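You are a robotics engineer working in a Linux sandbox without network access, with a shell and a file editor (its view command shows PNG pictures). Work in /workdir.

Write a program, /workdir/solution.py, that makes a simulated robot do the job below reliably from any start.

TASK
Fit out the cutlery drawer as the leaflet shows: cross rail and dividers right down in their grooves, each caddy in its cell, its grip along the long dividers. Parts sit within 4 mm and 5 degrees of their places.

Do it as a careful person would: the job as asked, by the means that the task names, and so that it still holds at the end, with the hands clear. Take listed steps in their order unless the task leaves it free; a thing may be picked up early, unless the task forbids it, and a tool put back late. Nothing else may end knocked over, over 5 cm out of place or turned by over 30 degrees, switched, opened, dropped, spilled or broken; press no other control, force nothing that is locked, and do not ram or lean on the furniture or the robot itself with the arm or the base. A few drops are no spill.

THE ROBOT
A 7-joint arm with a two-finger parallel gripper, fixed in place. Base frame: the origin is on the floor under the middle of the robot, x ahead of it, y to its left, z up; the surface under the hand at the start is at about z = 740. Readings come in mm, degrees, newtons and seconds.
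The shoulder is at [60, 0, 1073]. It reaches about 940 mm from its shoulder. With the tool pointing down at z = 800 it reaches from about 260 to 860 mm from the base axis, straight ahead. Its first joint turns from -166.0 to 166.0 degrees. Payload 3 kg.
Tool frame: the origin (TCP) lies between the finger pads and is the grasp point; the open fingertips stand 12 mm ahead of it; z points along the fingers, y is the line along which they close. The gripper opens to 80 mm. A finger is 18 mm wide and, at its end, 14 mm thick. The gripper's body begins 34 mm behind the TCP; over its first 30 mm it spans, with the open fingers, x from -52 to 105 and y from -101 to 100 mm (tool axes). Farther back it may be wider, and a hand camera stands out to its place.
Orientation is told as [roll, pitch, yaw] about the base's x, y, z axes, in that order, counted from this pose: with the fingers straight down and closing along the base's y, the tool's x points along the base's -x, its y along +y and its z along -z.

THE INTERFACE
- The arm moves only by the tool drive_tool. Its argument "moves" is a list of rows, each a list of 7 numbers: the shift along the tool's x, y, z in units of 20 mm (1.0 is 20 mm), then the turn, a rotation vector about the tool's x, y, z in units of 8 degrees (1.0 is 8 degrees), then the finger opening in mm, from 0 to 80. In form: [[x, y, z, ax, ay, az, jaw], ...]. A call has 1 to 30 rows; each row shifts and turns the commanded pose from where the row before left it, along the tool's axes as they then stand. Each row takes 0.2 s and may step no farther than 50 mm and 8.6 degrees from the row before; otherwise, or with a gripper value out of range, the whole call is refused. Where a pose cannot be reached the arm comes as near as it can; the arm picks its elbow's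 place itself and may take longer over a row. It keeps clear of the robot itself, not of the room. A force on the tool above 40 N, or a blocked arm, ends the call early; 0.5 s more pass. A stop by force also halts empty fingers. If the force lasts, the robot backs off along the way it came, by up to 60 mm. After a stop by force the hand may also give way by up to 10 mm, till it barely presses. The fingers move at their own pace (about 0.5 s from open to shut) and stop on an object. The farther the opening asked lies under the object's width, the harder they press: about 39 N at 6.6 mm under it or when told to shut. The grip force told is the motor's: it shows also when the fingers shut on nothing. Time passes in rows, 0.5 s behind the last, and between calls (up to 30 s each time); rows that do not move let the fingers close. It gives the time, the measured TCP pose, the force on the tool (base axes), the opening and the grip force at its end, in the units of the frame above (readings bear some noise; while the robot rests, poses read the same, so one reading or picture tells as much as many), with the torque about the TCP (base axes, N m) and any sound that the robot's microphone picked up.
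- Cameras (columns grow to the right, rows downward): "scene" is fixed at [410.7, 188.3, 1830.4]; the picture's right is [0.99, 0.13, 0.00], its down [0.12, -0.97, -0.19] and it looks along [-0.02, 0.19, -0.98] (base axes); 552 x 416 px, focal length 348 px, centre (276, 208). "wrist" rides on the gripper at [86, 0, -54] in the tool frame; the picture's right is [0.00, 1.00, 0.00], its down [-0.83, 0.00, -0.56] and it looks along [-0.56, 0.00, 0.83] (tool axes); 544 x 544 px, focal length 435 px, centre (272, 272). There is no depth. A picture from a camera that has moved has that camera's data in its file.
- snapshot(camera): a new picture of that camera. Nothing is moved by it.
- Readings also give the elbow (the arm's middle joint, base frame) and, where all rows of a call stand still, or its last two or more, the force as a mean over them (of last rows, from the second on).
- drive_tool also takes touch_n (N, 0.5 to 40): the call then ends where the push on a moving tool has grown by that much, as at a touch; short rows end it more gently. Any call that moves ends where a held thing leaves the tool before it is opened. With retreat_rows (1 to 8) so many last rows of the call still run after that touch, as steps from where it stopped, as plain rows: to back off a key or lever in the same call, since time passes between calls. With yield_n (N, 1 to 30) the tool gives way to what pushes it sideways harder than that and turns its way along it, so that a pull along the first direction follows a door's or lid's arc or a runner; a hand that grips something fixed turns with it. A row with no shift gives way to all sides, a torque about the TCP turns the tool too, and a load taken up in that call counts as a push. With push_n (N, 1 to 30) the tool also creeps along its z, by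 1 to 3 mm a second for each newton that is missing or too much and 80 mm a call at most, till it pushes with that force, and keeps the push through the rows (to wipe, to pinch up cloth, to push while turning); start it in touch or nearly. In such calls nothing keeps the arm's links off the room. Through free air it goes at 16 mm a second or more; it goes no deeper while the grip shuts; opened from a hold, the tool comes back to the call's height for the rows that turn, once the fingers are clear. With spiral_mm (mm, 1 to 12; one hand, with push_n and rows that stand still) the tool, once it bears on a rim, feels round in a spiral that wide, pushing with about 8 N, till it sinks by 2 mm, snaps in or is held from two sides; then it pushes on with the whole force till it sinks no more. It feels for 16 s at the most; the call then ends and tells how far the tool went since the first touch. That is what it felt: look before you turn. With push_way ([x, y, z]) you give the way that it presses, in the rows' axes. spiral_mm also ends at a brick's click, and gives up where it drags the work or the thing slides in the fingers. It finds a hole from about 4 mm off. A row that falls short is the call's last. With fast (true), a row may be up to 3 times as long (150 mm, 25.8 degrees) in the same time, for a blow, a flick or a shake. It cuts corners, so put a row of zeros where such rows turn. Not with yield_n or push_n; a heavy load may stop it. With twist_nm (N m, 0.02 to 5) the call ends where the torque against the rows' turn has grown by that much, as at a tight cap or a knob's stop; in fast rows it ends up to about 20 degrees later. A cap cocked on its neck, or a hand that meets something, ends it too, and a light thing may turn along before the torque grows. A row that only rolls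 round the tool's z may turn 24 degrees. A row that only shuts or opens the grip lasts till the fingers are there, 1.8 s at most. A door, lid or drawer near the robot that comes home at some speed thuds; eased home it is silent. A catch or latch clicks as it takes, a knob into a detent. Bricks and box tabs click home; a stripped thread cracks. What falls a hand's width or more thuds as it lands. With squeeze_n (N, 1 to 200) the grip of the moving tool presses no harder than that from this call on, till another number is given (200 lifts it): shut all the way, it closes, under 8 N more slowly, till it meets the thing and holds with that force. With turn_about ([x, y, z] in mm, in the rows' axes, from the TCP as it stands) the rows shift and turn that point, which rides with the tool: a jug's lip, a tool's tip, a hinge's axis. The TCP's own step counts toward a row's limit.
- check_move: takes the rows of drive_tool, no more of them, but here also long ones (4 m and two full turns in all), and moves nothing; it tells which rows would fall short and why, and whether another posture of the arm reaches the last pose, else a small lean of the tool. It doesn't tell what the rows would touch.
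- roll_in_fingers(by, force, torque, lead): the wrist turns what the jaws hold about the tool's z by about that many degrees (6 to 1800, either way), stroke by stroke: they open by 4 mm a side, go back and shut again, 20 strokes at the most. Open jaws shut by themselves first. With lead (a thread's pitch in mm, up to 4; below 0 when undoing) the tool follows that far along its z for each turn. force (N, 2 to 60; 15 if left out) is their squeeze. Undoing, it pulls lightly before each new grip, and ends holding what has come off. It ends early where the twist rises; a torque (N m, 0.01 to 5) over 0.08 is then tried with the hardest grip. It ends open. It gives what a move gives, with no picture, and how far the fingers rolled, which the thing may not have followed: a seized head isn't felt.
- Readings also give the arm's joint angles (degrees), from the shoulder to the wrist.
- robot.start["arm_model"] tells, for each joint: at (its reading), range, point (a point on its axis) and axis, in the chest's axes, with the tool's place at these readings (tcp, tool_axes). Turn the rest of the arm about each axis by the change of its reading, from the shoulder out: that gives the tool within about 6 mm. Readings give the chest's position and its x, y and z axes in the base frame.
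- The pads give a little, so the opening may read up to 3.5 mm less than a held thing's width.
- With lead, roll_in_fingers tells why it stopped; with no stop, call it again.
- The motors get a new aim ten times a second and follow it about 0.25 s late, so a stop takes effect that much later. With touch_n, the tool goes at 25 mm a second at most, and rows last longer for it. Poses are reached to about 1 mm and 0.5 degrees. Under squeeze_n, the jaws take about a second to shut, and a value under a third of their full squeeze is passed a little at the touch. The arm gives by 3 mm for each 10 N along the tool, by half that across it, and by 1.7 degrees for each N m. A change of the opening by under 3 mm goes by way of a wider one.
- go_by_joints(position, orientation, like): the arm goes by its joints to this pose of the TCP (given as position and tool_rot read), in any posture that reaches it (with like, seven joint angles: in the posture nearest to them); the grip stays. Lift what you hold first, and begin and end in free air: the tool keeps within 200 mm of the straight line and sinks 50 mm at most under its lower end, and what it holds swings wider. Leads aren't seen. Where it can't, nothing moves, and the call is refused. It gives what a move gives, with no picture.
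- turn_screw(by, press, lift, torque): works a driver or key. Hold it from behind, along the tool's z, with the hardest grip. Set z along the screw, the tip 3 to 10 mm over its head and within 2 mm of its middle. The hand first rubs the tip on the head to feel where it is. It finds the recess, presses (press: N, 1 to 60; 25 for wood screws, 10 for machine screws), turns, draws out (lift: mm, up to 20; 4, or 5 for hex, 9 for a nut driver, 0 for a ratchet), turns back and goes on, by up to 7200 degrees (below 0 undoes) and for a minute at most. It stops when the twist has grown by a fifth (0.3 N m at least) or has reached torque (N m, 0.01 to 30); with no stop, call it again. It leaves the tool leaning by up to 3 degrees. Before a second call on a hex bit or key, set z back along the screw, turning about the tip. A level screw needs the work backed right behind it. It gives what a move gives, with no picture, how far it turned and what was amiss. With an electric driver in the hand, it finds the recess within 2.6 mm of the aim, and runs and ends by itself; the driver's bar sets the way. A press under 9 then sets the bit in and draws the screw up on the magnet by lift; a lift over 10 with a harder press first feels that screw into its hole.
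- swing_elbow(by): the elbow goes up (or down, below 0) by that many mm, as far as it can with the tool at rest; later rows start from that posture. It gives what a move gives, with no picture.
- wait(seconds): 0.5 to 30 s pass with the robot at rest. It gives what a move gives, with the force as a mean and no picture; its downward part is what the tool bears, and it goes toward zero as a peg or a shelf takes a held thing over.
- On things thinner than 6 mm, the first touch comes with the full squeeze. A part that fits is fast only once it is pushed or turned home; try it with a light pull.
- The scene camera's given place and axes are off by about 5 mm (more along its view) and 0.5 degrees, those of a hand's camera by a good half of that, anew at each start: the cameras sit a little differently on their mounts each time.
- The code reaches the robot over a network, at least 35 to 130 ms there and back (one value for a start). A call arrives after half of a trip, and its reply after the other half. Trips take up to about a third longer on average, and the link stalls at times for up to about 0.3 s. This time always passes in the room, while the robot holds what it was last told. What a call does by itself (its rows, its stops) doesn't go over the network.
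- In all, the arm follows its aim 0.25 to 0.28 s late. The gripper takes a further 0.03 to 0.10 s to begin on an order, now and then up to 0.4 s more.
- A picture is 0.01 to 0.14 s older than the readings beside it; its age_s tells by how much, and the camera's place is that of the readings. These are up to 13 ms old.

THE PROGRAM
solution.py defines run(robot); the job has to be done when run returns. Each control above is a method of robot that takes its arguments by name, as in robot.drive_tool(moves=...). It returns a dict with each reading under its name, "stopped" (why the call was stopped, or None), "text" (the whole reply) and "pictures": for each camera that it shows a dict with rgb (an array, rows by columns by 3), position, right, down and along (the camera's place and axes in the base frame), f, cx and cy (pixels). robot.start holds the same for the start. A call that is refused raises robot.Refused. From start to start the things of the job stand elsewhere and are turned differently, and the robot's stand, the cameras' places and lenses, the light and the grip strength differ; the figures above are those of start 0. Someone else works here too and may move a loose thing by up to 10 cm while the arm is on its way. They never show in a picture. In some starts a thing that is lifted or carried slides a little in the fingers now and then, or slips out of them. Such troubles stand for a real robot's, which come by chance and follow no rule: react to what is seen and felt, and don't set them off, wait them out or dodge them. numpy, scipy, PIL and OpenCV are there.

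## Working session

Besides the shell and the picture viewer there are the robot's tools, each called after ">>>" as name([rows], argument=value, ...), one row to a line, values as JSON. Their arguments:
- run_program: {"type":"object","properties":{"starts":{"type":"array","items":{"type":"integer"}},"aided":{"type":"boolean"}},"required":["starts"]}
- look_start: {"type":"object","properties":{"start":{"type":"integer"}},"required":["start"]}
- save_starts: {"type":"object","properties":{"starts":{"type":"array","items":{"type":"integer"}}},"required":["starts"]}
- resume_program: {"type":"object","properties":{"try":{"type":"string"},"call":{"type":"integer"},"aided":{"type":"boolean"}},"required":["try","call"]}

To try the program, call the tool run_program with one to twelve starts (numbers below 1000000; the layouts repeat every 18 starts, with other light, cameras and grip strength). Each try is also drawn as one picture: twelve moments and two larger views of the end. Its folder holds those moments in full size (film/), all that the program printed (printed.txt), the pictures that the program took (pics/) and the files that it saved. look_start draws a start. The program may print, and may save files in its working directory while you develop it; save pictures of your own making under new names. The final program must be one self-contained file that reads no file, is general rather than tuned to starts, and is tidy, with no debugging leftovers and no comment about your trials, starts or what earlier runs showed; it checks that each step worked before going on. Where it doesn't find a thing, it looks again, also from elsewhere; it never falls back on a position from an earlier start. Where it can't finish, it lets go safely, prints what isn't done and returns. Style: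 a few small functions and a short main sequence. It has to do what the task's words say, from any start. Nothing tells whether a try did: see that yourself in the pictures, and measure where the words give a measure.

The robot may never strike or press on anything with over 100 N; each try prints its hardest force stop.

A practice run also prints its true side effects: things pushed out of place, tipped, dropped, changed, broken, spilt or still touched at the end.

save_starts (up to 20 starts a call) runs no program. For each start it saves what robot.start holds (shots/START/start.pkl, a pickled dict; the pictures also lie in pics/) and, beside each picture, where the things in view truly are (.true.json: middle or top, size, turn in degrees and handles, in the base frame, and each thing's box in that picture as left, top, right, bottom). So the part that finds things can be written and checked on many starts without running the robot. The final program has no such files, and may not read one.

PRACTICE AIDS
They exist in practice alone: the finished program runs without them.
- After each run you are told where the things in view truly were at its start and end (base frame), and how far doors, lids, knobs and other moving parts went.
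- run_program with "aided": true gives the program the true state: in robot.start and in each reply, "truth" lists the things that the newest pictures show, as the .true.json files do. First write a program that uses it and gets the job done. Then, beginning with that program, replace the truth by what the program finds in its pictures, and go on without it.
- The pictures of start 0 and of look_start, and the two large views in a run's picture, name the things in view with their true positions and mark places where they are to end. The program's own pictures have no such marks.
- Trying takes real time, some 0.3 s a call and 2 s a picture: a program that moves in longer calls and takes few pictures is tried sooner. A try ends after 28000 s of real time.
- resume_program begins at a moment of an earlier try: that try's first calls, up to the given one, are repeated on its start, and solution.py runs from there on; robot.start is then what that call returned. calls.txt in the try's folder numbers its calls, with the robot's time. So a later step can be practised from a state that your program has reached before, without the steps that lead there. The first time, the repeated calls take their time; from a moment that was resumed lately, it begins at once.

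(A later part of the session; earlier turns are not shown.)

>>> run_program(starts=[5,6,7,8,9,10,11,12,13,14,15,16], aided=true)

```text
start 5: the program ran to its end; ended at 885 s after 521 calls; force stops 0; side effects: none; picture: runs/015_start5/film.png
truly, at the start (base frame, mm): cutlery drawer box middle [382.0, 490.0, 782.0], turned -42.0 degrees; notched cross rail middle [200.0, 644.0, 774.0], turned 44.0 degrees; long divider middle [95.0, 751.0, 774.0], turned 44.0 degrees; long divider middle [130.0, 715.0, 774.0], turned 44.0 degrees; long divider middle [165.0, 680.0, 774.0], turned 44.0 degrees; short divider middle [488.0, 212.0, 774.0], turned 45.0 degrees; short divider middle [544.0, 156.0, 774.0], turned 45.0 degrees; green caddy middle [549.0, 328.0, 775.0], turned -146.0 degrees; white caddy middle [653.0, 195.0, 775.0], turned -73.0 degrees; white caddy middle [656.0, 450.0, 771.0], turned -90.0 degrees; green caddy middle [744.0, 290.0, 775.0], turned 93.0 degrees; cutlery drawer parts board middle [590.0, 258.0, 752.0], turned -45.0 degrees
truly, at the end (base frame, mm): cutlery drawer box middle [382.0, 490.0, 782.0], turned -42.0 degrees; notched cross rail middle [444.0, 559.0, 773.0], turned 138.0 degrees; long divider middle [449.0, 465.0, 773.0], turned 48.0 degrees; long divider middle [349.0, 553.0, 773.0], turned 48.0 degrees; long divider middle [399.0, 509.0, 773.0], turned 48.0 degrees; short divider middle [348.0, 502.0, 773.0], turned 139.0 degrees; short divider middle [399.0, 457.0, 773.0], turned 139.0 degrees; green caddy middle [394.0, 651.0, 774.0], turned 138.0 degrees; white caddy middle [443.0, 608.0, 774.0], turned -42.0 degrees; white caddy middle [493.0, 563.0, 774.0], turned -42.0 degrees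; green caddy middle [543.0, 519.0, 774.0], turned 139.0 degrees; cutlery drawer leaflet middle [652.0, 668.0, 873.0], turned -45.0 degrees; cutlery drawer parts board middle [590.0, 258.0, 752.0], turned -45.0 degrees; cutlery drawer parts board middle [147.0, 698.0, 752.0], turned -46.0 degrees
truly, parts that move: brown spares box left lid wing turns from 90 (shut) to 0 (open) degrees: 0 at the start, 0 to 0 on the way, 0 at the end; brown spares box tuck flap turns from 90 (shut) to 0 (open) degrees: -0 at the start, -0 to -0 on the way, -0 at the end; brown spares box lid turns from 90 (shut) to 0 (open) degrees: -0 at the start, -0 to -0 on the way, -0 at the end
10 seated; []

start 6: the program ran to its end; ended at 326 s after 185 calls; force stops 0; side effects: cd long2 is still touched; picture: runs/015_start6/film.png
truly, at the start (base frame, mm): cutlery drawer box middle [260.0, 443.0, 782.0], turned -44.0 degrees; notched cross rail middle [136.0, 651.0, 774.0], turned 49.0 degrees; long divider middle [23.0, 750.0, 774.0], turned 49.0 degrees; long divider middle [61.0, 717.0, 774.0], turned 49.0 degrees; long divider middle [98.0, 684.0, 774.0], turned 49.0 degrees; short divider middle [405.0, 125.0, 774.0], turned 52.0 degrees; short divider middle [468.0, 76.0, 774.0], turned 52.0 degrees; green caddy middle [478.0, 188.0, 775.0], turned 91.0 degrees; white caddy middle [600.0, 236.0, 775.0], turned -65.0 degrees; white caddy middle [497.0, 348.0, 775.0], turned -161.0 degrees; green caddy middle [645.0, 337.0, 766.0], turned -100.0 degrees; cutlery drawer parts board middle [501.0, 183.0, 752.0], turned -38.0 degrees
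truly, at the end (base frame, mm): cutlery drawer box middle [260.0, 443.0, 782.0], turned -44.0 degrees; notched cross rail middle [324.0, 510.0, 773.0], turned 136.0 degrees; long divider middle [23.0, 751.0, 774.0], turned 49.0 degrees; long divider middle [60.0, 717.0, 774.0], turned 49.0 degrees; long divider middle [274.0, 461.0, 809.0], turned 45.0 degrees; green caddy middle [478.0, 188.0, 775.0], turned 91.0 degrees; white caddy middle [600.0, 236.0, 775.0], turned -65.0 degrees; white caddy middle [497.0, 348.0, 775.0], turned -161.0 degrees; green caddy middle [645.0, 337.0, 766.0], turned -100.0 degrees; cutlery drawer parts board middle [79.0, 701.0, 752.0], turned -41.0 degrees; cutlery drawer leaflet middle [464.0, 749.0, 873.0], turned -51.0 degrees; cutlery drawer parts board middle [501.0, 183.0, 752.0], turned -38.0 degrees
1 seated; ["the long divider won't go in"]

start 7: the program ran to its end; ended at 88 s after 31 calls; force stops 0; side effects: none; picture: runs/015_start7/film.png
truly, at the start (base frame, mm): cutlery drawer box middle [436.0, 625.0, 782.0], turned -45.0 degrees; notched cross rail middle [240.0, 758.0, 774.0], turned 52.0 degrees; long divider middle [122.0, 851.0, 774.0], turned 52.0 degrees; long divider middle [162.0, 820.0, 774.0], turned 52.0 degrees; long divider middle [201.0, 789.0, 774.0], turned 52.0 degrees; short divider middle [510.0, 311.0, 774.0], turned 43.0 degrees; short divider middle [564.0, 252.0, 774.0], turned 43.0 degrees; green caddy middle [587.0, 370.0, 775.0], turned 112.0 degrees; white caddy middle [659.0, 281.0, 775.0], turned -132.0 degrees; white caddy middle [622.0, 511.0, 775.0], turned 146.0 degrees; green caddy middle [716.0, 338.0, 775.0], turned 120.0 degrees; cutlery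 drawer parts board middle [614.0, 353.0, 752.0], turned -47.0 degrees
truly, at the end (base frame, mm): cutlery drawer box middle [436.0, 625.0, 782.0], turned -45.0 degrees; notched cross rail middle [240.0, 758.0, 774.0], turned 52.0 degrees; long divider middle [122.0, 851.0, 774.0], turned 52.0 degrees; long divider middle [162.0, 820.0, 774.0], turned 52.0 degrees; long divider middle [201.0, 789.0, 774.0], turned 52.0 degrees; short divider middle [510.0, 311.0, 774.0], turned 43.0 degrees; short divider middle [564.0, 252.0, 774.0], turned 43.0 degrees; green caddy middle [587.0, 370.0, 775.0], turned 112.0 degrees; white caddy middle [659.0, 281.0, 775.0], turned -132.0 degrees; white caddy middle [622.0, 511.0, 775.0], turned 146.0 degrees; green caddy middle [716.0, 338.0, 775.0], turned 120.0 degrees; cutlery drawer parts board middle [181.0, 805.0, 752.0], turned -38.0 degrees
0 seated; ['the cross rail is out of reach', 'the cross rail is out of reach', 'the cross rail is out of reach', 'the cross rail is out of reach']

start 8: the program ran to its end; ended at 798 s after 503 calls; force stops 0; side effects: none; picture: runs/015_start8/film.png
truly, at the start (base frame, mm): cutlery drawer box middle [378.0, 419.0, 782.0], turned -44.0 degrees; notched cross rail middle [225.0, 597.0, 774.0], turned 44.0 degrees; long divider middle [120.0, 705.0, 774.0], turned 44.0 degrees; long divider middle [155.0, 669.0, 774.0], turned 44.0 degrees; long divider middle [190.0, 633.0, 774.0], turned 44.0 degrees; short divider middle [488.0, 142.0, 774.0], turned 45.0 degrees; short divider middle [544.0, 85.0, 774.0], turned 45.0 degrees; green caddy middle [477.0, 204.0, 775.0], turned 151.0 degrees; white caddy middle [636.0, 108.0, 775.0], turned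 -111.0 degrees; white caddy middle [643.0, 328.0, 775.0], turned 11.0 degrees; green caddy middle [726.0, 182.0, 775.0], turned 158.0 degrees; cutlery drawer parts board middle [590.0, 188.0, 752.0], turned -45.0 degrees
truly, at the end (base frame, mm): cutlery drawer box middle [378.0, 419.0, 782.0], turned -44.0 degrees; notched cross rail middle [444.0, 486.0, 773.0], turned 136.0 degrees; long divider middle [444.0, 392.0, 773.0], turned 46.0 degrees; long divider middle [349.0, 484.0, 773.0], turned 46.0 degrees; long divider middle [397.0, 437.0, 773.0], turned 46.0 degrees; short divider middle [345.0, 433.0, 773.0], turned 136.0 degrees; short divider middle [392.0, 386.0, 773.0], turned 136.0 degrees; green caddy middle [397.0, 580.0, 774.0], turned 135.0 degrees; white caddy middle [445.0, 534.0, 774.0], turned -45.0 degrees; white caddy middle [492.0, 489.0, 774.0], turned -45.0 degrees; green caddy middle [539.0, 442.0, 774.0], turned 135.0 degrees; cutlery drawer leaflet middle [623.0, 620.0, 873.0], turned -46.0 degrees; cutlery drawer parts board middle [590.0, 188.0, 752.0], turned -45.0 degrees; cutlery drawer parts board middle [172.0, 651.0, 752.0], turned -46.0 degrees
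truly, parts that move: brown spares box left lid wing turns from 90 (shut) to 0 (open) degrees: 0 at the start, 0 to 0 on the way, 0 at the end; brown spares box tuck flap turns from 90 (shut) to 0 (open) degrees: -0 at the start, -0 to -0 on the way, -0 at the end; brown spares box left back ear turns from 90 (shut) to 0 (open) degrees: 0 at the start, 0 to 0 on the way, 0 at the end
10 seated; []

start 9: the program ran to its end; ended at 313 s after 182 calls; force stops 0; side effects: cd long2 is still touched; picture: runs/015_start9/film.png
truly, at the start (base frame, mm): cutlery drawer box middle [271.0, 514.0, 782.0], turned -40.0 degrees; notched cross rail middle [106.0, 682.0, 774.0], turned 46.0 degrees; long divider middle [-2.0, 786.0, 774.0], turned 46.0 degrees; long divider middle [34.0, 751.0, 774.0], turned 46.0 degrees; long divider middle [70.0, 716.0, 774.0], turned 46.0 degrees; short divider middle [420.0, 216.0, 774.0], turned 51.0 degrees; short divider middle [483.0, 166.0, 774.0], turned 51.0 degrees; green caddy middle [447.0, 319.0, 775.0], turned -119.0 degrees; white caddy middle [595.0, 171.0, 775.0], turned -75.0 degrees; white caddy middle [539.0, 378.0, 775.0], turned -39.0 degrees; green caddy middle [687.0, 300.0, 775.0], turned 162.0 degrees; cutlery drawer parts board middle [52.0, 734.0, 752.0], turned -44.0 degrees
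truly, at the end (base frame, mm): cutlery drawer box middle [271.0, 514.0, 782.0], turned -40.0 degrees; notched cross rail middle [330.0, 586.0, 773.0], turned 140.0 degrees; long divider middle [-1.0, 786.0, 774.0], turned 46.0 degrees; long divider middle [35.0, 751.0, 774.0], turned 46.0 degrees; long divider middle [283.0, 530.0, 809.0], turned 50.0 degrees; short divider middle [483.0, 166.0, 774.0], turned 51.0 degrees; green caddy middle [447.0, 319.0, 775.0], turned -119.0 degrees; white caddy middle [595.0, 171.0, 775.0], turned -75.0 degrees; white caddy middle [539.0, 378.0, 775.0], turned -39.0 degrees; green caddy middle [687.0, 300.0, 775.0], turned 162.0 degrees; cutlery drawer parts board middle [53.0, 734.0, 752.0], turned -44.0 degrees; cutlery drawer leaflet middle [487.0, 805.0, 873.0], turned -37.0 degrees; cutlery drawer parts board middle [518.0, 273.0, 752.0], turned -39.0 degrees
1 seated; ["the long divider won't go in"]

start 10: the program ran to its end; ended at 850 s after 515 calls; force stops 0; side effects: none; picture: runs/015_start10/film.png
truly, at the start (base frame, mm): cutlery drawer box middle [347.0, 510.0, 782.0], turned 139.0 degrees; notched cross rail middle [185.0, 700.0, 774.0], turned 48.0 degrees; long divider middle [73.0, 800.0, 774.0], turned 48.0 degrees; long divider middle [110.0, 767.0, 774.0], turned 48.0 degrees; long divider middle [147.0, 733.0, 774.0], turned 48.0 degrees; short divider middle [453.0, 247.0, 774.0], turned 45.0 degrees; short divider middle [509.0, 191.0, 774.0], turned 45.0 degrees; green caddy middle [520.0, 329.0, 775.0], turned -45.0 degrees; white caddy middle [585.0, 151.0, 775.0], turned -83.0 degrees; white caddy middle [587.0, 396.0, 775.0], turned -45.0 degrees; green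 caddy middle [677.0, 297.0, 775.0], turned -90.0 degrees; cutlery drawer parts board middle [555.0, 293.0, 752.0], turned -45.0 degrees
truly, at the end (base frame, mm): cutlery drawer box middle [347.0, 510.0, 782.0], turned 139.0 degrees; notched cross rail middle [286.0, 439.0, 773.0], turned 139.0 degrees; long divider middle [280.0, 534.0, 773.0], turned -131.0 degrees; long divider middle [381.0, 447.0, 773.0], turned -131.0 degrees; long divider middle [331.0, 490.0, 773.0], turned -131.0 degrees; short divider middle [332.0, 543.0, 773.0], turned 140.0 degrees; short divider middle [382.0, 499.0, 773.0], turned 139.0 degrees; green caddy middle [338.0, 347.0, 774.0], turned 140.0 degrees; white caddy middle [288.0, 390.0, 774.0], turned 140.0 degrees; white caddy middle [239.0, 434.0, 774.0], turned 140.0 degrees; green caddy middle [188.0, 477.0, 774.0], turned 139.0 degrees; cutlery drawer parts board middle [555.0, 293.0, 752.0], turned -45.0 degrees; cutlery drawer leaflet middle [560.0, 747.0, 873.0], turned -42.0 degrees
truly, parts that move: brown spares box tuck flap turns from 90 (shut) to 0 (open) degrees: -0 at the start, -0 to -0 on the way, -0 at the end
10 seated; []

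start 11: the program ran to its end; ended at 846 s after 527 calls; force stops 0; side effects: none; picture: runs/015_start11/film.png
truly, at the start (base frame, mm): cutlery drawer box middle [360.0, 540.0, 782.0], turned -43.0 degrees; notched cross rail middle [198.0, 710.0, 774.0], turned 43.0 degrees; long divider middle [95.0, 819.0, 774.0], turned 43.0 degrees; long divider middle [129.0, 783.0, 774.0], turned 43.0 degrees; long divider middle [163.0, 746.0, 774.0], turned 43.0 degrees; short divider middle [460.0, 227.0, 774.0], turned 51.0 degrees; short divider middle [522.0, 177.0, 774.0], turned 51.0 degrees; green caddy middle [482.0, 317.0, 775.0], turned -14.0 degrees; white caddy middle [568.0, 235.0, 775.0], turned -130.0 degrees; white caddy middle [552.0, 433.0, 775.0], turned -82.0 degrees; green caddy middle [679.0, 356.0, 775.0], turned 168.0 degrees; cutlery drawer parts board middle [556.0, 284.0, 752.0], turned -39.0 degrees
truly, at the end (base frame, mm): cutlery drawer box middle [360.0, 540.0, 782.0], turned -43.0 degrees; notched cross rail middle [424.0, 609.0, 773.0], turned 137.0 degrees; long divider middle [426.0, 514.0, 773.0], turned 47.0 degrees; long divider middle [329.0, 603.0, 773.0], turned 47.0 degrees; long divider middle [378.0, 558.0, 773.0], turned 47.0 degrees; short divider middle [327.0, 552.0, 773.0], turned 138.0 degrees; short divider middle [375.0, 507.0, 773.0], turned 138.0 degrees; green caddy middle [375.0, 702.0, 774.0], turned -43.0 degrees; white caddy middle [426.0, 656.0, 774.0], turned -43.0 degrees; white caddy middle [473.0, 612.0, 774.0], turned -43.0 degrees; green caddy middle [520.0, 567.0, 774.0], turned 137.0 degrees; cutlery drawer parts board middle [556.0, 284.0, 752.0], turned -39.0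 degrees; cutlery drawer leaflet middle [647.0, 749.0, 873.0], turned -56.0 degrees; cutlery drawer parts board middle [146.0, 764.0, 752.0], turned -47.0 degrees
truly, parts that move: brown spares box left lid wing turns from 90 (shut) to 0 (open) degrees: 0 at the start, 0 to 0 on the way, 0 at the end; brown spares box tuck flap turns from 90 (shut) to 0 (open) degrees: -0 at the start, -0 to -0 on the way, -0 at the end
10 seated; ["the short divider isn't where it was"]

start 12: the program ran to its end; ended at 866 s after 539 calls; force stops 0; side effects: none; picture: runs/015_start12/film.png
truly, at the start (base frame, mm): cutlery drawer box middle [388.0, 425.0, 782.0], turned -46.0 degrees; notched cross rail middle [210.0, 564.0, 774.0], turned 46.0 degrees; long divider middle [103.0, 669.0, 774.0], turned 46.0 degrees; long divider middle [138.0, 634.0, 774.0], turned 46.0 degrees; long divider middle [174.0, 599.0, 774.0], turned 46.0 degrees; short divider middle [478.0, 138.0, 774.0], turned 45.0 degrees; short divider middle [534.0, 82.0, 774.0], turned 45.0 degrees; green caddy middle [541.0, 200.0, 775.0], turned -7.0 degrees; white caddy middle [610.0, 123.0, 775.0], turned -158.0 degrees; white caddy middle [651.0, 357.0, 771.0], turned 61.0 degrees; green caddy middle [752.0, 235.0, 774.0], turned 161.0 degrees; cutlery drawer parts board middle [156.0, 617.0, 752.0], turned -44.0 degrees
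truly, at the end (base frame, mm): cutlery drawer box middle [388.0, 425.0, 782.0], turned -46.0 degrees; notched cross rail middle [455.0, 489.0, 773.0], turned 134.0 degrees; long divider middle [453.0, 394.0, 773.0], turned 44.0 degrees; long divider middle [361.0, 490.0, 773.0], turned 44.0 degrees; long divider middle [407.0, 442.0, 773.0], turned 44.0 degrees; short divider middle [355.0, 438.0, 773.0], turned 134.0 degrees; short divider middle [400.0, 391.0, 773.0], turned 134.0 degrees; green caddy middle [412.0, 586.0, 774.0], turned -46.0 degrees; white caddy middle [458.0, 538.0, 774.0], turned 134.0 degrees; white caddy middle [504.0, 491.0, 774.0], turned 134.0 degrees; green caddy middle [549.0, 443.0, 774.0], turned 134.0 degrees; cutlery drawer parts board middle [580.0, 184.0, 752.0], turned -45.0 degrees; cutlery drawer leaflet middle [647.0, 628.0, 873.0], turned -45.0 degrees; cutlery drawer parts board middle [157.0, 616.0, 752.0], turned -44.0 degrees
truly, parts that move: brown spares box left lid wing turns from 90 (shut) to 0 (open) degrees: 0 at the start, 0 to 0 on the way, 0 at the end; brown spares box tuck flap turns from 90 (shut) to 0 (open) degrees: -0 at the start, -0 to -0 on the way, -0 at the end; brown spares box lid turns from 90 (shut) to 0 (open) degrees: -0 at the start, -0 to -0 on the way, -0 at the end
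10 seated; ["the short divider isn't where it was", 'the fingers missed the caddy']

start 13: the program ran to its end; ended at 830 s after 520 calls; force stops 0; side effects: none; picture: runs/015_start13/film.png
truly, at the start (base frame, mm): cutlery drawer box middle [283.0, 453.0, 782.0], turned -45.0 degrees; notched cross rail middle [133.0, 607.0, 774.0], turned 45.0 degrees; long divider middle [27.0, 713.0, 774.0], turned 45.0 degrees; long divider middle [62.0, 678.0, 774.0], turned 45.0 degrees; long divider middle [97.0, 643.0, 774.0], turned 45.0 degrees; short divider middle [375.0, 168.0, 774.0], turned 39.0 degrees; short divider middle [425.0, 106.0, 774.0], turned 39.0 degrees; green caddy middle [447.0, 254.0, 775.0], turned -66.0 degrees; white caddy middle [512.0, 186.0, 775.0], turned 141.0 degrees; white caddy middle [509.0, 358.0, 775.0], turned -15.0 degrees; green caddy middle [676.0, 420.0, 766.0], turned 151.0 degrees; cutlery drawer parts board middle [482.0, 203.0, 752.0], turned -51.0 degrees
truly, at the end (base frame, mm): cutlery drawer box middle [282.0, 452.0, 782.0], turned -45.0 degrees; notched cross rail middle [348.0, 518.0, 773.0], turned 135.0 degrees; long divider middle [347.0, 423.0, 773.0], turned 45.0 degrees; long divider middle [254.0, 516.0, 773.0], turned 45.0 degrees; long divider middle [301.0, 470.0, 773.0], turned 45.0 degrees; short divider middle [250.0, 465.0, 773.0], turned 136.0 degrees; short divider middle [296.0, 419.0, 773.0], turned 134.0 degrees; green caddy middle [303.0, 613.0, 774.0], turned -45.0 degrees; white caddy middle [350.0, 567.0, 774.0], turned 136.0 degrees; white caddy middle [398.0, 520.0, 774.0], turned -45.0 degrees; green caddy middle [443.0, 473.0, 774.0], turned 135.0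 degrees; cutlery drawer parts board middle [483.0, 202.0, 752.0], turned -51.0 degrees; cutlery drawer leaflet middle [547.0, 710.0, 873.0], turned -43.0 degrees; cutlery drawer parts board middle [80.0, 660.0, 752.0], turned -45.0 degrees
truly, parts that move: brown spares box tuck flap turns from 90 (shut) to 0 (open) degrees: -0 at the start, -0 to -0 on the way, -0 at the end; brown spares box left lid wing turns from 90 (shut) to 0 (open) degrees: 0 at the start, 0 to 0 on the way, 0 at the end
10 seated; []

start 14: the program ran to its end; ended at 819 s after 506 calls; force stops 0; side effects: none; picture: runs/015_start14/film.png
truly, at the start (base frame, mm): cutlery drawer box middle [463.0, 495.0, 782.0], turned -46.0 degrees; notched cross rail middle [309.0, 678.0, 774.0], turned 50.0 degrees; long divider middle [195.0, 776.0, 774.0], turned 50.0 degrees; long divider middle [233.0, 743.0, 774.0], turned 50.0 degrees; long divider middle [271.0, 711.0, 774.0], turned 50.0 degrees; short divider middle [541.0, 206.0, 774.0], turned 42.0 degrees; short divider middle [594.0, 146.0, 774.0], turned 42.0 degrees; green caddy middle [578.0, 293.0, 775.0], turned -93.0 degrees; white caddy middle [724.0, 129.0, 773.0], turned 180.0 degrees; white caddy middle [653.0, 378.0, 775.0], turned -107.0 degrees; green caddy middle [840.0, 401.0, 766.0], turned 48.0 degrees; cutlery drawer parts board middle [646.0, 245.0, 752.0], turned -48.0 degrees
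truly, at the end (base frame, mm): cutlery drawer box middle [463.0, 495.0, 782.0], turned -46.0 degrees; notched cross rail middle [530.0, 560.0, 773.0], turned 134.0 degrees; long divider middle [528.0, 465.0, 773.0], turned 44.0 degrees; long divider middle [434.0, 560.0, 773.0], turned 44.0 degrees; long divider middle [481.0, 512.0, 773.0], turned 44.0 degrees; short divider middle [429.0, 509.0, 773.0], turned 135.0 degrees; short divider middle [476.0, 461.0, 773.0], turned 135.0 degrees; green caddy middle [484.0, 655.0, 774.0], turned 134.0 degrees; white caddy middle [533.0, 609.0, 774.0], turned 134.0 degrees; white caddy middle [578.0, 561.0, 774.0], turned -46.0 degrees; green caddy middle [840.0, 401.0, 766.0], turned 48.0 degrees; cutlery drawer parts board middle [646.0, 245.0, 752.0], turned -48.0 degrees
9 seated; ["the caddy isn't where it was", 'the caddy is out of reach', 'the caddy is out of reach', 'the caddy is out of reach']

start 15: the program ran to its end; ended at 767 s after 454 calls; force stops 0; side effects: none; picture: runs/015_start15/film.png
truly, at the start (base frame, mm): cutlery drawer box middle [368.0, 400.0, 782.0], turned -44.0 degrees; notched cross rail middle [174.0, 526.0, 774.0], turned 48.0 degrees; long divider middle [63.0, 626.0, 774.0], turned 48.0 degrees; long divider middle [100.0, 593.0, 774.0], turned 48.0 degrees; long divider middle [137.0, 559.0, 774.0], turned 48.0 degrees; short divider middle [470.0, 78.0, 774.0], turned 53.0 degrees; short divider middle [534.0, 30.0, 774.0], turned 53.0 degrees; green caddy middle [545.0, 164.0, 775.0], turned -113.0 degrees; white caddy middle [601.0, 98.0, 775.0], turned 35.0 degrees; white caddy middle [614.0, 312.0, 772.0], turned -96.0 degrees; green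 caddy middle [716.0, 139.0, 775.0], turned -56.0 degrees; cutlery drawer parts board middle [118.0, 576.0, 752.0], turned -42.0 degrees
truly, at the end (base frame, mm): cutlery drawer box middle [368.0, 400.0, 782.0], turned -44.0 degrees; notched cross rail middle [434.0, 466.0, 773.0], turned 136.0 degrees; long divider middle [433.0, 372.0, 773.0], turned 46.0 degrees; long divider middle [339.0, 464.0, 773.0], turned 46.0 degrees; long divider middle [386.0, 418.0, 773.0], turned 46.0 degrees; short divider middle [381.0, 366.0, 773.0], turned 136.0 degrees; short divider middle [334.0, 412.0, 773.0], turned 136.0 degrees; green caddy middle [388.0, 561.0, 774.0], turned -44.0 degrees; white caddy middle [435.0, 514.0, 774.0], turned 135.0 degrees; white caddy middle [631.0, 386.0, 766.0], turned -155.0 degrees; green caddy middle [716.0, 139.0, 775.0], turned -56.0 degrees; cutlery drawer parts board middle [566.0, 137.0, 752.0], turned -37.0 degrees; cutlery drawer leaflet middle [613.0, 584.0, 873.0], turned -43.0 degrees
8 seated; ["the short divider isn't where it was", "the short divider isn't where it was", 'the arm was stopped: stopped in row 7: the held thing left the']

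start 16: the program ran to its end; ended at 807 s after 509 calls; force stops 0; side effects: none; picture: runs/015_start16/film.png
truly, at the start (base frame, mm): cutlery drawer box middle [418.0, 519.0, 782.0], turned -40.0 degrees; notched cross rail middle [271.0, 709.0, 774.0], turned 43.0 degrees; long divider middle [170.0, 820.0, 774.0], turned 43.0 degrees; long divider middle [203.0, 783.0, 774.0], turned 43.0 degrees; long divider middle [237.0, 746.0, 774.0], turned 43.0 degrees; short divider middle [532.0, 234.0, 774.0], turned 46.0 degrees; short divider middle [589.0, 178.0, 774.0], turned 46.0 degrees; green caddy middle [598.0, 316.0, 775.0], turned -44.0 degrees; white caddy middle [666.0, 178.0, 775.0], turned -75.0 degrees; white caddy middle [659.0, 404.0, 775.0], turned 14.0 degrees; green caddy middle [711.0, 271.0, 775.0], turned -60.0 degrees; cutlery drawer parts board middle [220.0, 765.0, 752.0], turned -47.0 degrees
truly, at the end (base frame, mm): cutlery drawer box middle [418.0, 519.0, 782.0], turned -40.0 degrees; notched cross rail middle [479.0, 590.0, 773.0], turned 140.0 degrees; long divider middle [486.0, 496.0, 773.0], turned 50.0 degrees; long divider middle [384.0, 581.0, 773.0], turned 50.0 degrees; long divider middle [434.0, 538.0, 773.0], turned 50.0 degrees; short divider middle [383.0, 530.0, 773.0], turned 139.0 degrees; short divider middle [434.0, 487.0, 773.0], turned 140.0 degrees; green caddy middle [425.0, 680.0, 774.0], turned -41.0 degrees; white caddy middle [476.0, 638.0, 774.0], turned -40.0 degrees; white caddy middle [526.0, 596.0, 774.0], turned -40.0 degrees; green caddy middle [577.0, 552.0, 774.0], turned -40.0 degrees; cutlery drawer parts board middle [634.0, 281.0, 752.0], turned -44.0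 degrees; cutlery drawer leaflet middle [716.0, 762.0, 873.0], turned -50.0 degrees; cutlery drawer parts board middle [221.0, 764.0, 752.0], turned -48.0 degrees
truly, parts that move: brown spares box left lid wing turns from 90 (shut) to 0 (open) degrees: 0 at the start, 0 to 0 on the way, 0 at the end
10 seated; []
```

```bash
cd /workdir; ls; wc -l src/*.py dev/*.py; cat src/a_vision.py src/b_arm.py
```

```text
dev
pics
runs
shots
solution.py
src
start0
tools_view.py
  280 src/a_vision.py
  125 src/b_arm.py
   57 src/c_find.py
   88 src/c_seat.py
  207 src/d_job.py
   19 dev/collect.py
   26 dev/common.py
   11 dev/dump.py
   21 dev/exp.py
   24 dev/exp2.py
  126 dev/fit0.py
   31 dev/fit1.py
   12 dev/fit2.py
   31 dev/lib.py
   20 dev/m1.py
   16 dev/m2.py
   16 dev/m3.py
    7 dev/m4.py
    9 dev/mont.py
   10 dev/t_caddy.py
   23 dev/t_find.py
   15 dev/t_find2.py
   11 dev/t_hand.py
   16 dev/t_hand2.py
   14 dev/t_scene.py
   34 dev/trail.py
 1249 total
"""Fit out the cutlery drawer: cross rail, long dividers, short dividers, caddies.

Every thing is a set of boxes whose edges are matched against the pictures.
Poses are 4x4 matrices in the base frame; units are mm, degrees and newtons.
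"""
import itertools

import cv2
import numpy as np
from scipy import fft
from scipy.spatial.transform import Rotation


# ---------------------------------------------------------------- poses

def pose(xyz=(0, 0, 0), yaw=0, pitch=0, roll=0):
    T = np.eye(4)
    T[:3, :3] = Rotation.from_euler("xyz", [roll, pitch, yaw], degrees=True).as_matrix()
    T[:3, 3] = xyz
    return T


def motion(v):
    """The pose(s) given by a shift and a rotation vector, six numbers each."""
    v = np.asarray(v, float)
    T = np.tile(np.eye(4), v.shape[:-1] + (1, 1))
    T[..., :3, :3] = Rotation.from_rotvec(v[..., 3:], degrees=True).as_matrix()
    T[..., :3, 3] = v[..., :3]
    return T


def offset(A, B):
    """The shift and rotation vector that take pose A to pose B, in A's axes."""
    T = inv(A) @ B
    return np.r_[T[:3, 3], Rotation.from_matrix(T[:3, :3]).as_rotvec(degrees=True)]


def apply(T, points):
    return points @ np.swapaxes(T[..., :3, :3], -1, -2) + T[..., None, :3, 3]


def heading(T):
    return np.degrees(np.arctan2(T[1, 0], T[0, 0]))


def raised(T, dz):
    return pose((0, 0, dz)) @ T


inv = np.linalg.inv
norm = np.linalg.norm
HALF_TURN = pose(yaw=180)


# ---------------------------------------------------------------- shapes

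class Shape:
    """Boxes (x0, x1, y0, y1, z0, z1), and points along the edges of their union."""

    def __init__(self, name, boxes, levels=(), ignore=None):
        self.name, self.levels = name, levels
        self.boxes = np.sort(np.array(boxes, float).reshape(-1, 3, 2)).transpose(0, 2, 1)
        self.low, self.high = self.boxes[:, 0].min(0), self.boxes[:, 1].max(0)
        samples = []
        for (lo, hi), axis, i, j in itertools.product(self.boxes, range(3), (0, 1), (0, 1)):
            count = max(3, int((hi - lo)[axis] / 3))
            for t in (np.arange(count) + 0.5) / count:
                samples.append([lo + (hi - lo) * np.roll([t, i, j], axis), np.eye(3)[axis]])
        points, along = np.array(samples).transpose(1, 0, 2)
        filled = sum(self.contains(points + i * np.roll(along, 1, 1) + j * np.roll(along, 2, 1))
                     for i in (-0.05, 0.05) for j in (-0.05, 0.05))
        keep = (filled % 2 == 1) & ~(ignore(*points.T) if ignore else np.False_)
        self.points, self.along = points[keep], along[keep]

    def contains(self, points):
        p = points[:, None]
        return ((p > self.boxes[:, 0]) & (p < self.boxes[:, 1])).all(2).any(1)

    def hides(self, points, eye):
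        """Which points are hidden from the eye by this shape, all in the shape's frame."""
        ray = (eye - points) / norm(eye - points, axis=1)[:, None] + 1e-9
        t = (self.boxes[None] - points[:, None, None]) / ray[:, None, None]
        return (t.max(2).min(2) - t.min(2).max(2).clip(0) > 0.3).any(1)


PITCH, RAIL_Y, SHORT_Y, CELL_Y = 66, 68, -40, 103     # the drawer's grid; its front is at -y
FLOOR, RIM, PANEL, BOARD = 8.5, 61.8, 84.5, 9         # heights over the table


def spans(end, gaps):
    """The stretches of -end..end that are left between 9 mm gaps."""
    return np.r_[-end, np.add.outer(gaps, [-4.5, 4.5]).ravel(), end].reshape(-1, 2)


def drawer_boxes():
    boxes = [(-140, 140, -146, 146, 0, FLOOR), (-147, 147, -164, -146, 0, PANEL)]
    for s in (-1, 1):
        boxes += [(132 * s, 140 * s, -146, 146, FLOOR, RIM), (-140, 140, 138 * s, 146 * s, FLOOR, RIM)]
        boxes += [(*x, 134.2 * s, 139 * s, FLOOR, RIM) for x in spans(132, [-PITCH, 0, PITCH])]
        boxes += [(128.2 * s, 133 * s, *y, FLOOR, RIM) for y in spans(138, [SHORT_Y, RAIL_Y])]
    return boxes


# A part's x runs along its length (a caddy's: along its grip); its origin is the middle of its foot.
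DRAWER = Shape("drawer", drawer_boxes(), (RIM, PANEL, FLOOR), lambda x, y, z: z < 3)
RAIL = Shape("cross rail", [(-131.2, 131.2, -4, 4, 0, 24.7)]
             + [(*x, -4, 4, 24.7, 50) for x in spans(131.2, [-PITCH, 0, PITCH])], (50,),
             lambda x, y, z: z < 17)
LONG = Shape("long divider", [(-137.2, 137.2, -2, 2, 25.5, 50), (-137.2, SHORT_Y - 4.5, -4, 4, 0, 50),
                              (SHORT_Y - 4.5, SHORT_Y + 4.5, -2, 2, 0, 50),
                              (SHORT_Y + 4.5, RAIL_Y - 4.7, -4, 4, 0, 50),
                              (RAIL_Y - 4.7, RAIL_Y + 4.7, -4, 4, 25.5, 50),
                              (RAIL_Y + 4.7, 137.2, -4, 4, 0, 50)], (50,), lambda x, y, z: z < 17)
SHORT = Shape("short divider", [(-30.2, 30.2, -4, 4, 0, 50)], (50,), lambda x, y, z: z < 17)
CADDY = Shape("caddy", [(-27.4, 27.4, -25.4, 25.4, 2, 8), (-26, 26, -2, 2, 8, 52)]
              + [(-29.4, 29.4, 25.4 * s, 27.4 * s, 20, 34) for s in (-1, 1)]
              + [(27.4 * s, 29.4 * s, -27.4, 27.4, 20, 34) for s in (-1, 1)]
              + [(26 * s, 27.4 * s, -25.4, 25.4, 8, 20) for s in (-1, 1)]
              + [(-27.4, 27.4, 24 * s, 25.4 * s, 8, 20) for s in (-1, 1)], (34, 52),
              lambda x, y, z: (z > 2) & (z < 22) | (abs(x) > 22) & (abs(y) > 20))


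class Thing:
    def __init__(self, shape, T, colour=None):
        self.shape, self.T, self.colour = shape, T, colour


# ---------------------------------------------------------------- pictures

def edge_field(image):
    """Edge strength (0 to 1) with the doubled angle of the edge's normal, as complex numbers."""
    gx, gy = (cv2.Sobel(image, cv2.CV_32F, *d, scale=1 / 8) for d in ((1, 0), (0, 1)))
    field = ((gx + 1j * gy) ** 2).sum(2)
    return field / (abs(field) + 0.15 ** 2)


def blurred(field, sigma):
    return cv2.GaussianBlur(field.real.copy(), (0, 0), sigma) + 1j * cv2.GaussianBlur(field.imag.copy(), (0, 0), sigma)


def sample(image, uv):
    uv = (uv - 0.5).astype(np.float32)
    return cv2.remap(image, uv[..., 0], uv[..., 1], cv2.INTER_CUBIC, borderMode=cv2.BORDER_REPLICATE)


class View:
    """A picture, its camera, the camera's error on its mount, and what rides in front of it."""

    def __init__(self, picture, mount=np.eye(4), riders=()):
        self.rgb = np.asarray(picture["rgb"], np.float32)
        self.image = cv2.GaussianBlur(np.sqrt(self.rgb * (100 / self.rgb.mean()) + 4), (0, 0), 0.7)
        self.f, self.centre = picture["f"], np.array([picture["cx"], picture["cy"]])
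        self.stated = pose(picture["position"])
        self.stated[:3, :3] = Rotation.from_matrix(
            np.array([picture["right"], picture["down"], picture["along"]]).T).as_matrix()
        self.T, self.riders = self.stated @ mount, list(riders)
        self.field = edge_field(self.image)

    def project(self, points, camera=None):
        p = apply(inv(self.T if camera is None else camera), points)
        return p[..., :2] / p[..., 2:].clip(1) * self.f + self.centre

    def sees(self, points, things=()):
        uv = self.project(points)
        seen = ((uv > 5) & (uv < np.array(self.rgb.shape[1::-1]) - 5)).all(1)
        for thing in [*self.riders, *things]:
            local = apply(inv(thing.T), np.vstack([points[seen], self.T[:3, 3]]))
            seen[seen] = ~thing.shape.hides(local[:-1], local[-1])
        return seen

    def edges_of(self, thing, others=()):
        """The thing's edge points that are in plain view, and a second point 1 mm along each edge."""
        a, b = thing.shape.points, thing.shape.points + thing.shape.along
        length = norm(self.project(apply(thing.T, b)) - self.project(apply(thing.T, a)), axis=1)
        scale = self.f / norm(apply(thing.T, a) - self.T[:3, 3], axis=1)
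        seen = self.sees(apply(thing.T, a), [thing, *others]) & (length > 0.25 * scale)
        return a[seen], b[seen]

    def trace(self, thing, others, reach):
        """Seeks the picture's edges within reach pixels of the thing's: points, pixels, normals, weights."""
        a, b = self.edges_of(thing, others)
        if not len(a):
            return a, np.zeros((0, 2)), np.zeros((0, 2)), np.zeros(0)
        uv = self.project(apply(thing.T, a))
        along = self.project(apply(thing.T, b)) - uv
        along /= norm(along, axis=1)[:, None]
        normal = along[:, ::-1] * [-1, 1]
        steps = np.arange(-reach - 1, reach + 1.1, 0.5)
        line = uv[:, None] + steps[:, None] * normal[:, None]
        profile = sum(sample(self.image, line + k * along[:, None]) for k in (-1.5, 0, 1.5)) / 3
        slope = norm(profile[:, 2:] - profile[:, :-2], axis=2)
        before, here, after, steps = slope[:, :-2], slope[:, 1:-1], slope[:, 2:], steps[2:-2]
        peaks = here * (here > before) * (here >= after) * (here > 0.12)
        best = np.arange(len(a)), (peaks * np.exp(-(steps / reach) ** 2)).argmax(1)
        shift = steps[best[1]] + ((after - before) / (8 * here - 4 * before - 4 * after).clip(1e-6))[best].clip(-1, 1)
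        return a, uv + shift[:, None] * normal, normal, (peaks[best] / 0.5).clip(0, 1)


# ---------------------------------------------------------------- matching

def scan(views, shape, foot, centre, radius, cell=1.5, count=6):
    """The likeliest level poses of a shape that stands at height foot within radius of centre."""
    size = fft.next_fast_len(int(2 * (radius + norm(shape.high[:2])) / cell))
    axis = (np.arange(size) - size // 2) * cell
    xy = np.stack(np.meshgrid(axis, axis), -1)
    layers = []
    for level in shape.levels:
        plane = np.dstack([xy + centre[:2], np.full((size, size), foot + level)])
        field, shown = 0, 0
        for view in views:
            seen = view.sees(plane[::4, ::4].reshape(-1, 3)).reshape(plane[::4, ::4].shape[:2])
            seen = seen.repeat(4, 0).repeat(4, 1)[:size, :size]
            field, shown = field + seen * edge_field(sample(view.image, view.project(plane))), shown + seen
        on_level = (abs(shape.points[:, 2] - level) < 0.1) & (shape.along[:, 2] == 0)
        layers.append((fft.fft2((field / shown.clip(1)).astype(np.complex64)),
                       shape.points[on_level, :2] @ [1, 1j], shape.along[on_level, :2] @ [1j, -1]))
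    best, best_yaw = np.zeros((size, size)), np.zeros((size, size))
    for yaw in np.arange(0, 360 if shape is DRAWER else 180, min(5, np.degrees(1.5 * cell / shape.high[0]))):
        turn, spectrum = np.exp(1j * np.radians(yaw)), 0
        for field, points, normals in layers:
            template, at = np.zeros((size, size), np.complex64), np.round(points * turn / cell)
            np.add.at(template, (at.imag.astype(int), at.real.astype(int)), (normals * turn) ** 2)
            spectrum = spectrum + field * fft.fft2(template).conj()
        score = fft.ifft2(spectrum).real
        best_yaw[score > best] = yaw
        best = np.maximum(best, score)
    peak = (best == cv2.dilate(best, np.ones((7, 7)))) & (best > 0) & (norm(xy, axis=2) < radius)
    order = np.argsort(-best[peak])[:count]
    return [pose((*(p + centre[:2]), foot), yaw) for p, yaw in zip(xy[peak][order], best_yaw[peak][order])]


def wander(views, thing, spread, others=(), blurs=(4, 3, 2, 1.5, 1, 1)):
    """Random search for a better pose, within about spread (mm, degrees) of the thing's."""
    rng, spread = np.random.default_rng(0), np.array(spread, float)
    pivot = pose((0, 0, thing.shape.levels[0]))
    for blur in blurs:
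        steps = rng.normal(size=(500, 6)) * spread
        steps[0] = 0
        poses, score = thing.T @ pivot @ motion(steps) @ inv(pivot), np.zeros(len(steps))
        for view in views:
            a, b = view.edges_of(thing, others)
            a, b = a[::len(a) // 150 + 1], b[::len(a) // 150 + 1]
            uv = view.project(apply(poses, a))
            along = (view.project(apply(poses, b)) - uv) @ [1, 1j]
            u, v = (uv.astype(int).clip(0, np.array(view.rgb.shape[1::-1]) - 1)).transpose(2, 0, 1)
            score -= (blurred(view.field, blur)[v, u] * np.exp(-2j * np.angle(along))).real.sum(1)
        order = np.argsort(-score)
        thing.T, spread = poses[order[0]], 0.4 * spread + 0.4 * steps[order[:15]].std(0)


def fit(views, thing, spread, others=(), reaches=(4, 3, 2, 2), mount_spread=None):
    """Least-squares fit of the thing's pose, and with mount_spread also of the camera's mount.

    Returns the share of the thing's visible edges that the pictures bear out.
    """
    start = thing.T
    spread = np.r_[spread, mount_spread or [1e-6] * 6]
    free = np.flatnonzero(spread > 1e-5)
    for reach in reaches:
        traces = [view.trace(thing, others, reach) for view in views]
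        weight = np.concatenate([trace[3] for trace in traces])
        if len(weight) < 12:
            return 0

        def misses(x):
            T, shift = thing.T @ motion(x[:6]), motion(x[6:])
            return np.concatenate([((view.project(apply(T, points), view.T @ shift) - uv) * normal).sum(1)
                                   for view, (points, uv, normal, _) in zip(views, traces)])

        x, miss = np.zeros(12), misses(np.zeros(12))
        J = np.array([(misses(0.01 * np.eye(12)[k]) - miss) / 0.01 for k in free]).T
        drift = np.r_[offset(start, thing.T), offset(views[0].stated, views[0].T)][free]
        for _ in range(6):
            w = weight / (1 + ((miss + J @ x[free]) / (reach / 4)) ** 2)
            x[free] = -np.linalg.solve(J.T * w @ J + np.diag(spread[free] ** -2.0),
                                       J.T * w @ miss + drift / spread[free] ** 2)
        thing.T = thing.T @ motion(x[:6])
        for view in views:
            view.T = view.T @ motion(x[6:])
    return np.mean((abs(miss + J @ x[free]) < 0.9) * np.sqrt(weight))


# ---------------------------------------------------------------- the arm
# The hand's frame lies at the TCP and stands upright when the fingers point down:
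# the wrist camera sits at its -x and looks towards its +x.

SHOULDER = np.array([60, 0, 1073])
TOOL_AXES = np.array([-1, 1, -1, -1, 1, -1])
CAMERA = pose((-86.4, 0, 54.4), yaw=90, roll=145.84)
FINGER = Shape("finger", [(-11, 11, -1, 20, -13, 10), (-13, 13, 2, 32, 10, 45)])


class Trouble(Exception):
    """A step did not work."""


def angles(H):
    """Yaw, pitch and roll of a hand pose, the yaw told within the wrist's range."""
    roll, pitch, yaw = Rotation.from_matrix(H[:3, :3]).as_euler("xyz", degrees=True)
    middle = bearing(H[:3, 3]) + 45
    return np.array([middle + (yaw - middle + 180) % 360 - 180, pitch, roll])


def bearing(point):
    return np.degrees(np.arctan2(point[1] - SHOULDER[1], point[0] - SHOULDER[0]))


def reachable(H):
    up = H[:3, 2]
    arm = H[:3, 3] + 207 * up - SHOULDER
    stretch = np.hypot(arm @ up, norm(np.cross(arm, up)) - 88)
    return 300 < stretch < 704 and abs(angles(H)[0] - bearing(H[:3, 3]) - 45) < 156


class Arm:
    """Hand poses are told as the wrist camera has them; the pose readings are put right to match."""

    def __init__(self, robot):
        self.robot, self.jaw, self.mount, self.gaps = robot, 80, np.eye(4), [np.zeros(6)]
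        self.note(robot.start)
        self.aim = self.H

    def note(self, reading):
        self.told = pose(reading["position"], *reading["tool_rot"][::-1])
        gap = np.median(self.gaps, 0)
        self.H = pose(self.told[:3, 3]) @ motion(gap) @ pose(-self.told[:3, 3]) @ self.told
        self.wrench = np.array([reading.get("mean force", reading["ft_force"]), reading["wrist_torque"]])
        self.width, self.stopped = reading["gripper_width"], reading["stopped"]

    def drive(self, path, rest=2, **options):
        """Leads the aim through a list of hand poses and rests; False if the robot stopped early."""
        rows = [offset(a, b) * TOOL_AXES / [20, 20, 20, 8, 8, 8] for a, b in zip([self.aim, *path], path)]
        rows = [[*map(float, row), float(self.jaw)] for row in rows + [np.zeros(6)] * rest]
        for first in range(0, len(rows), 30):
            self.note(self.robot.drive_tool(moves=rows[first:first + 30], **options))
            if self.stopped:
                self.aim = self.H
                return False
        self.aim = [self.aim, *path][-1]
        return True

    def move(self, H, step=45, **options):
        self.aim = self.H
        a, b = (np.r_[T[:3, 3], angles(T)] for T in (self.H, H))
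        count = int(max(norm((b - a)[:3]) / step, norm((b - a)[3:]) / 7.5)) + 1
        return self.drive([pose(v[:3], *v[3:]) for v in np.linspace(a, b, count + 1)[1:]], **options)

    def go(self, H, exact=False, step=45):
        """Moves through free air."""
        for _ in range(4):
            if not self.move(H, step):
                raise Trouble(f"the arm was stopped: {self.stopped}")
            miss = offset(self.H, H)
            if norm(miss[:3]) < (0.9 if exact else 8) and norm(miss[3:]) < (0.45 if exact else 3):
                return
        if norm(miss[:3]) > 8 or norm(miss[3:]) > 3:
            raise Trouble("the arm can't reach its aim")

    def set_jaw(self, jaw):
        self.jaw = jaw
        self.drive([], rest=3)

    def snap(self):
        view = View(self.robot.snapshot(camera="wrist")["pictures"]["wrist"], self.mount)
        view.hand = view.stated @ inv(CAMERA)
        view.riders = [Thing(FINGER, view.hand @ pose(yaw=turn) @ pose((0, self.width / 2, 0))) for turn in (0, 180)]
        self.gaps.append(offset(pose(self.told[:3, 3]), view.hand @ inv(self.told) @ pose(self.told[:3, 3])))
        return view

    def look(self, point, distance, turn, slope):
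        """A picture of a point from that far, heading turn degrees off the arm's own way and slope degrees down."""
        for share in np.linspace(1, 0, 11):
            aim = pose(point, bearing(point) + turn * share, pitch=slope * share + 35 * (1 - share) - 55.8)
            H = aim @ pose(-distance * CAMERA[:3, 2] - CAMERA[:3, 3])
            if reachable(H):
                break
        self.go(H)
        return self.snap()


# ---------------------------------------------------------------- finding things

def find_drawer(arm):
    """Finds the drawer and, from the same pictures, how the wrist camera sits on its mount."""
    scene = View(arm.robot.snapshot(camera="scene")["pictures"]["scene"])
    for guess in scan([scene], DRAWER, 740, SHOULDER, 900, cell=4, count=4):
        middle = guess[:3, 3] + [0, 0, RIM / 2]
        views = [arm.look(middle, 400, 0, 85)]
        found = []
        for turn in (np.eye(4), HALF_TURN):
            drawer = Thing(DRAWER, guess @ turn)
            wander(views, drawer, [10, 10, 4, 0, 0, 1.5], blurs=(8, 6, 4, 3, 2, 1.5))
            found.append((fit(views, drawer, [5, 5, 5, 0, 0, 2]), drawer))
        quality, drawer = max(found, key=lambda pair: pair[0])
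        print('drawer', [round(float(f[0]), 2) for f in found])
        if quality < 0.55:
            continue
        views += [arm.look(middle, *spot) for spot in ((330, -80, 65), (330, 0, 58), (330, 90, 60), (360, 175, 70))]
        quality = fit(views, drawer, [9, 9, 9, 0, 0, 3], reaches=(12, 8, 6, 4, 3, 2, 2),
                      mount_spread=[3, 3, 3, 0.3, 0.3, 0.3])
        arm.mount = inv(views[0].stated) @ views[0].T
        print('drawer', quality, drawer.T[:3, 3], heading(drawer.T), 'mount', offset(np.eye(4), arm.mount))
        if quality > 0.55:
            return drawer
    raise Trouble("the drawer isn't found")
```

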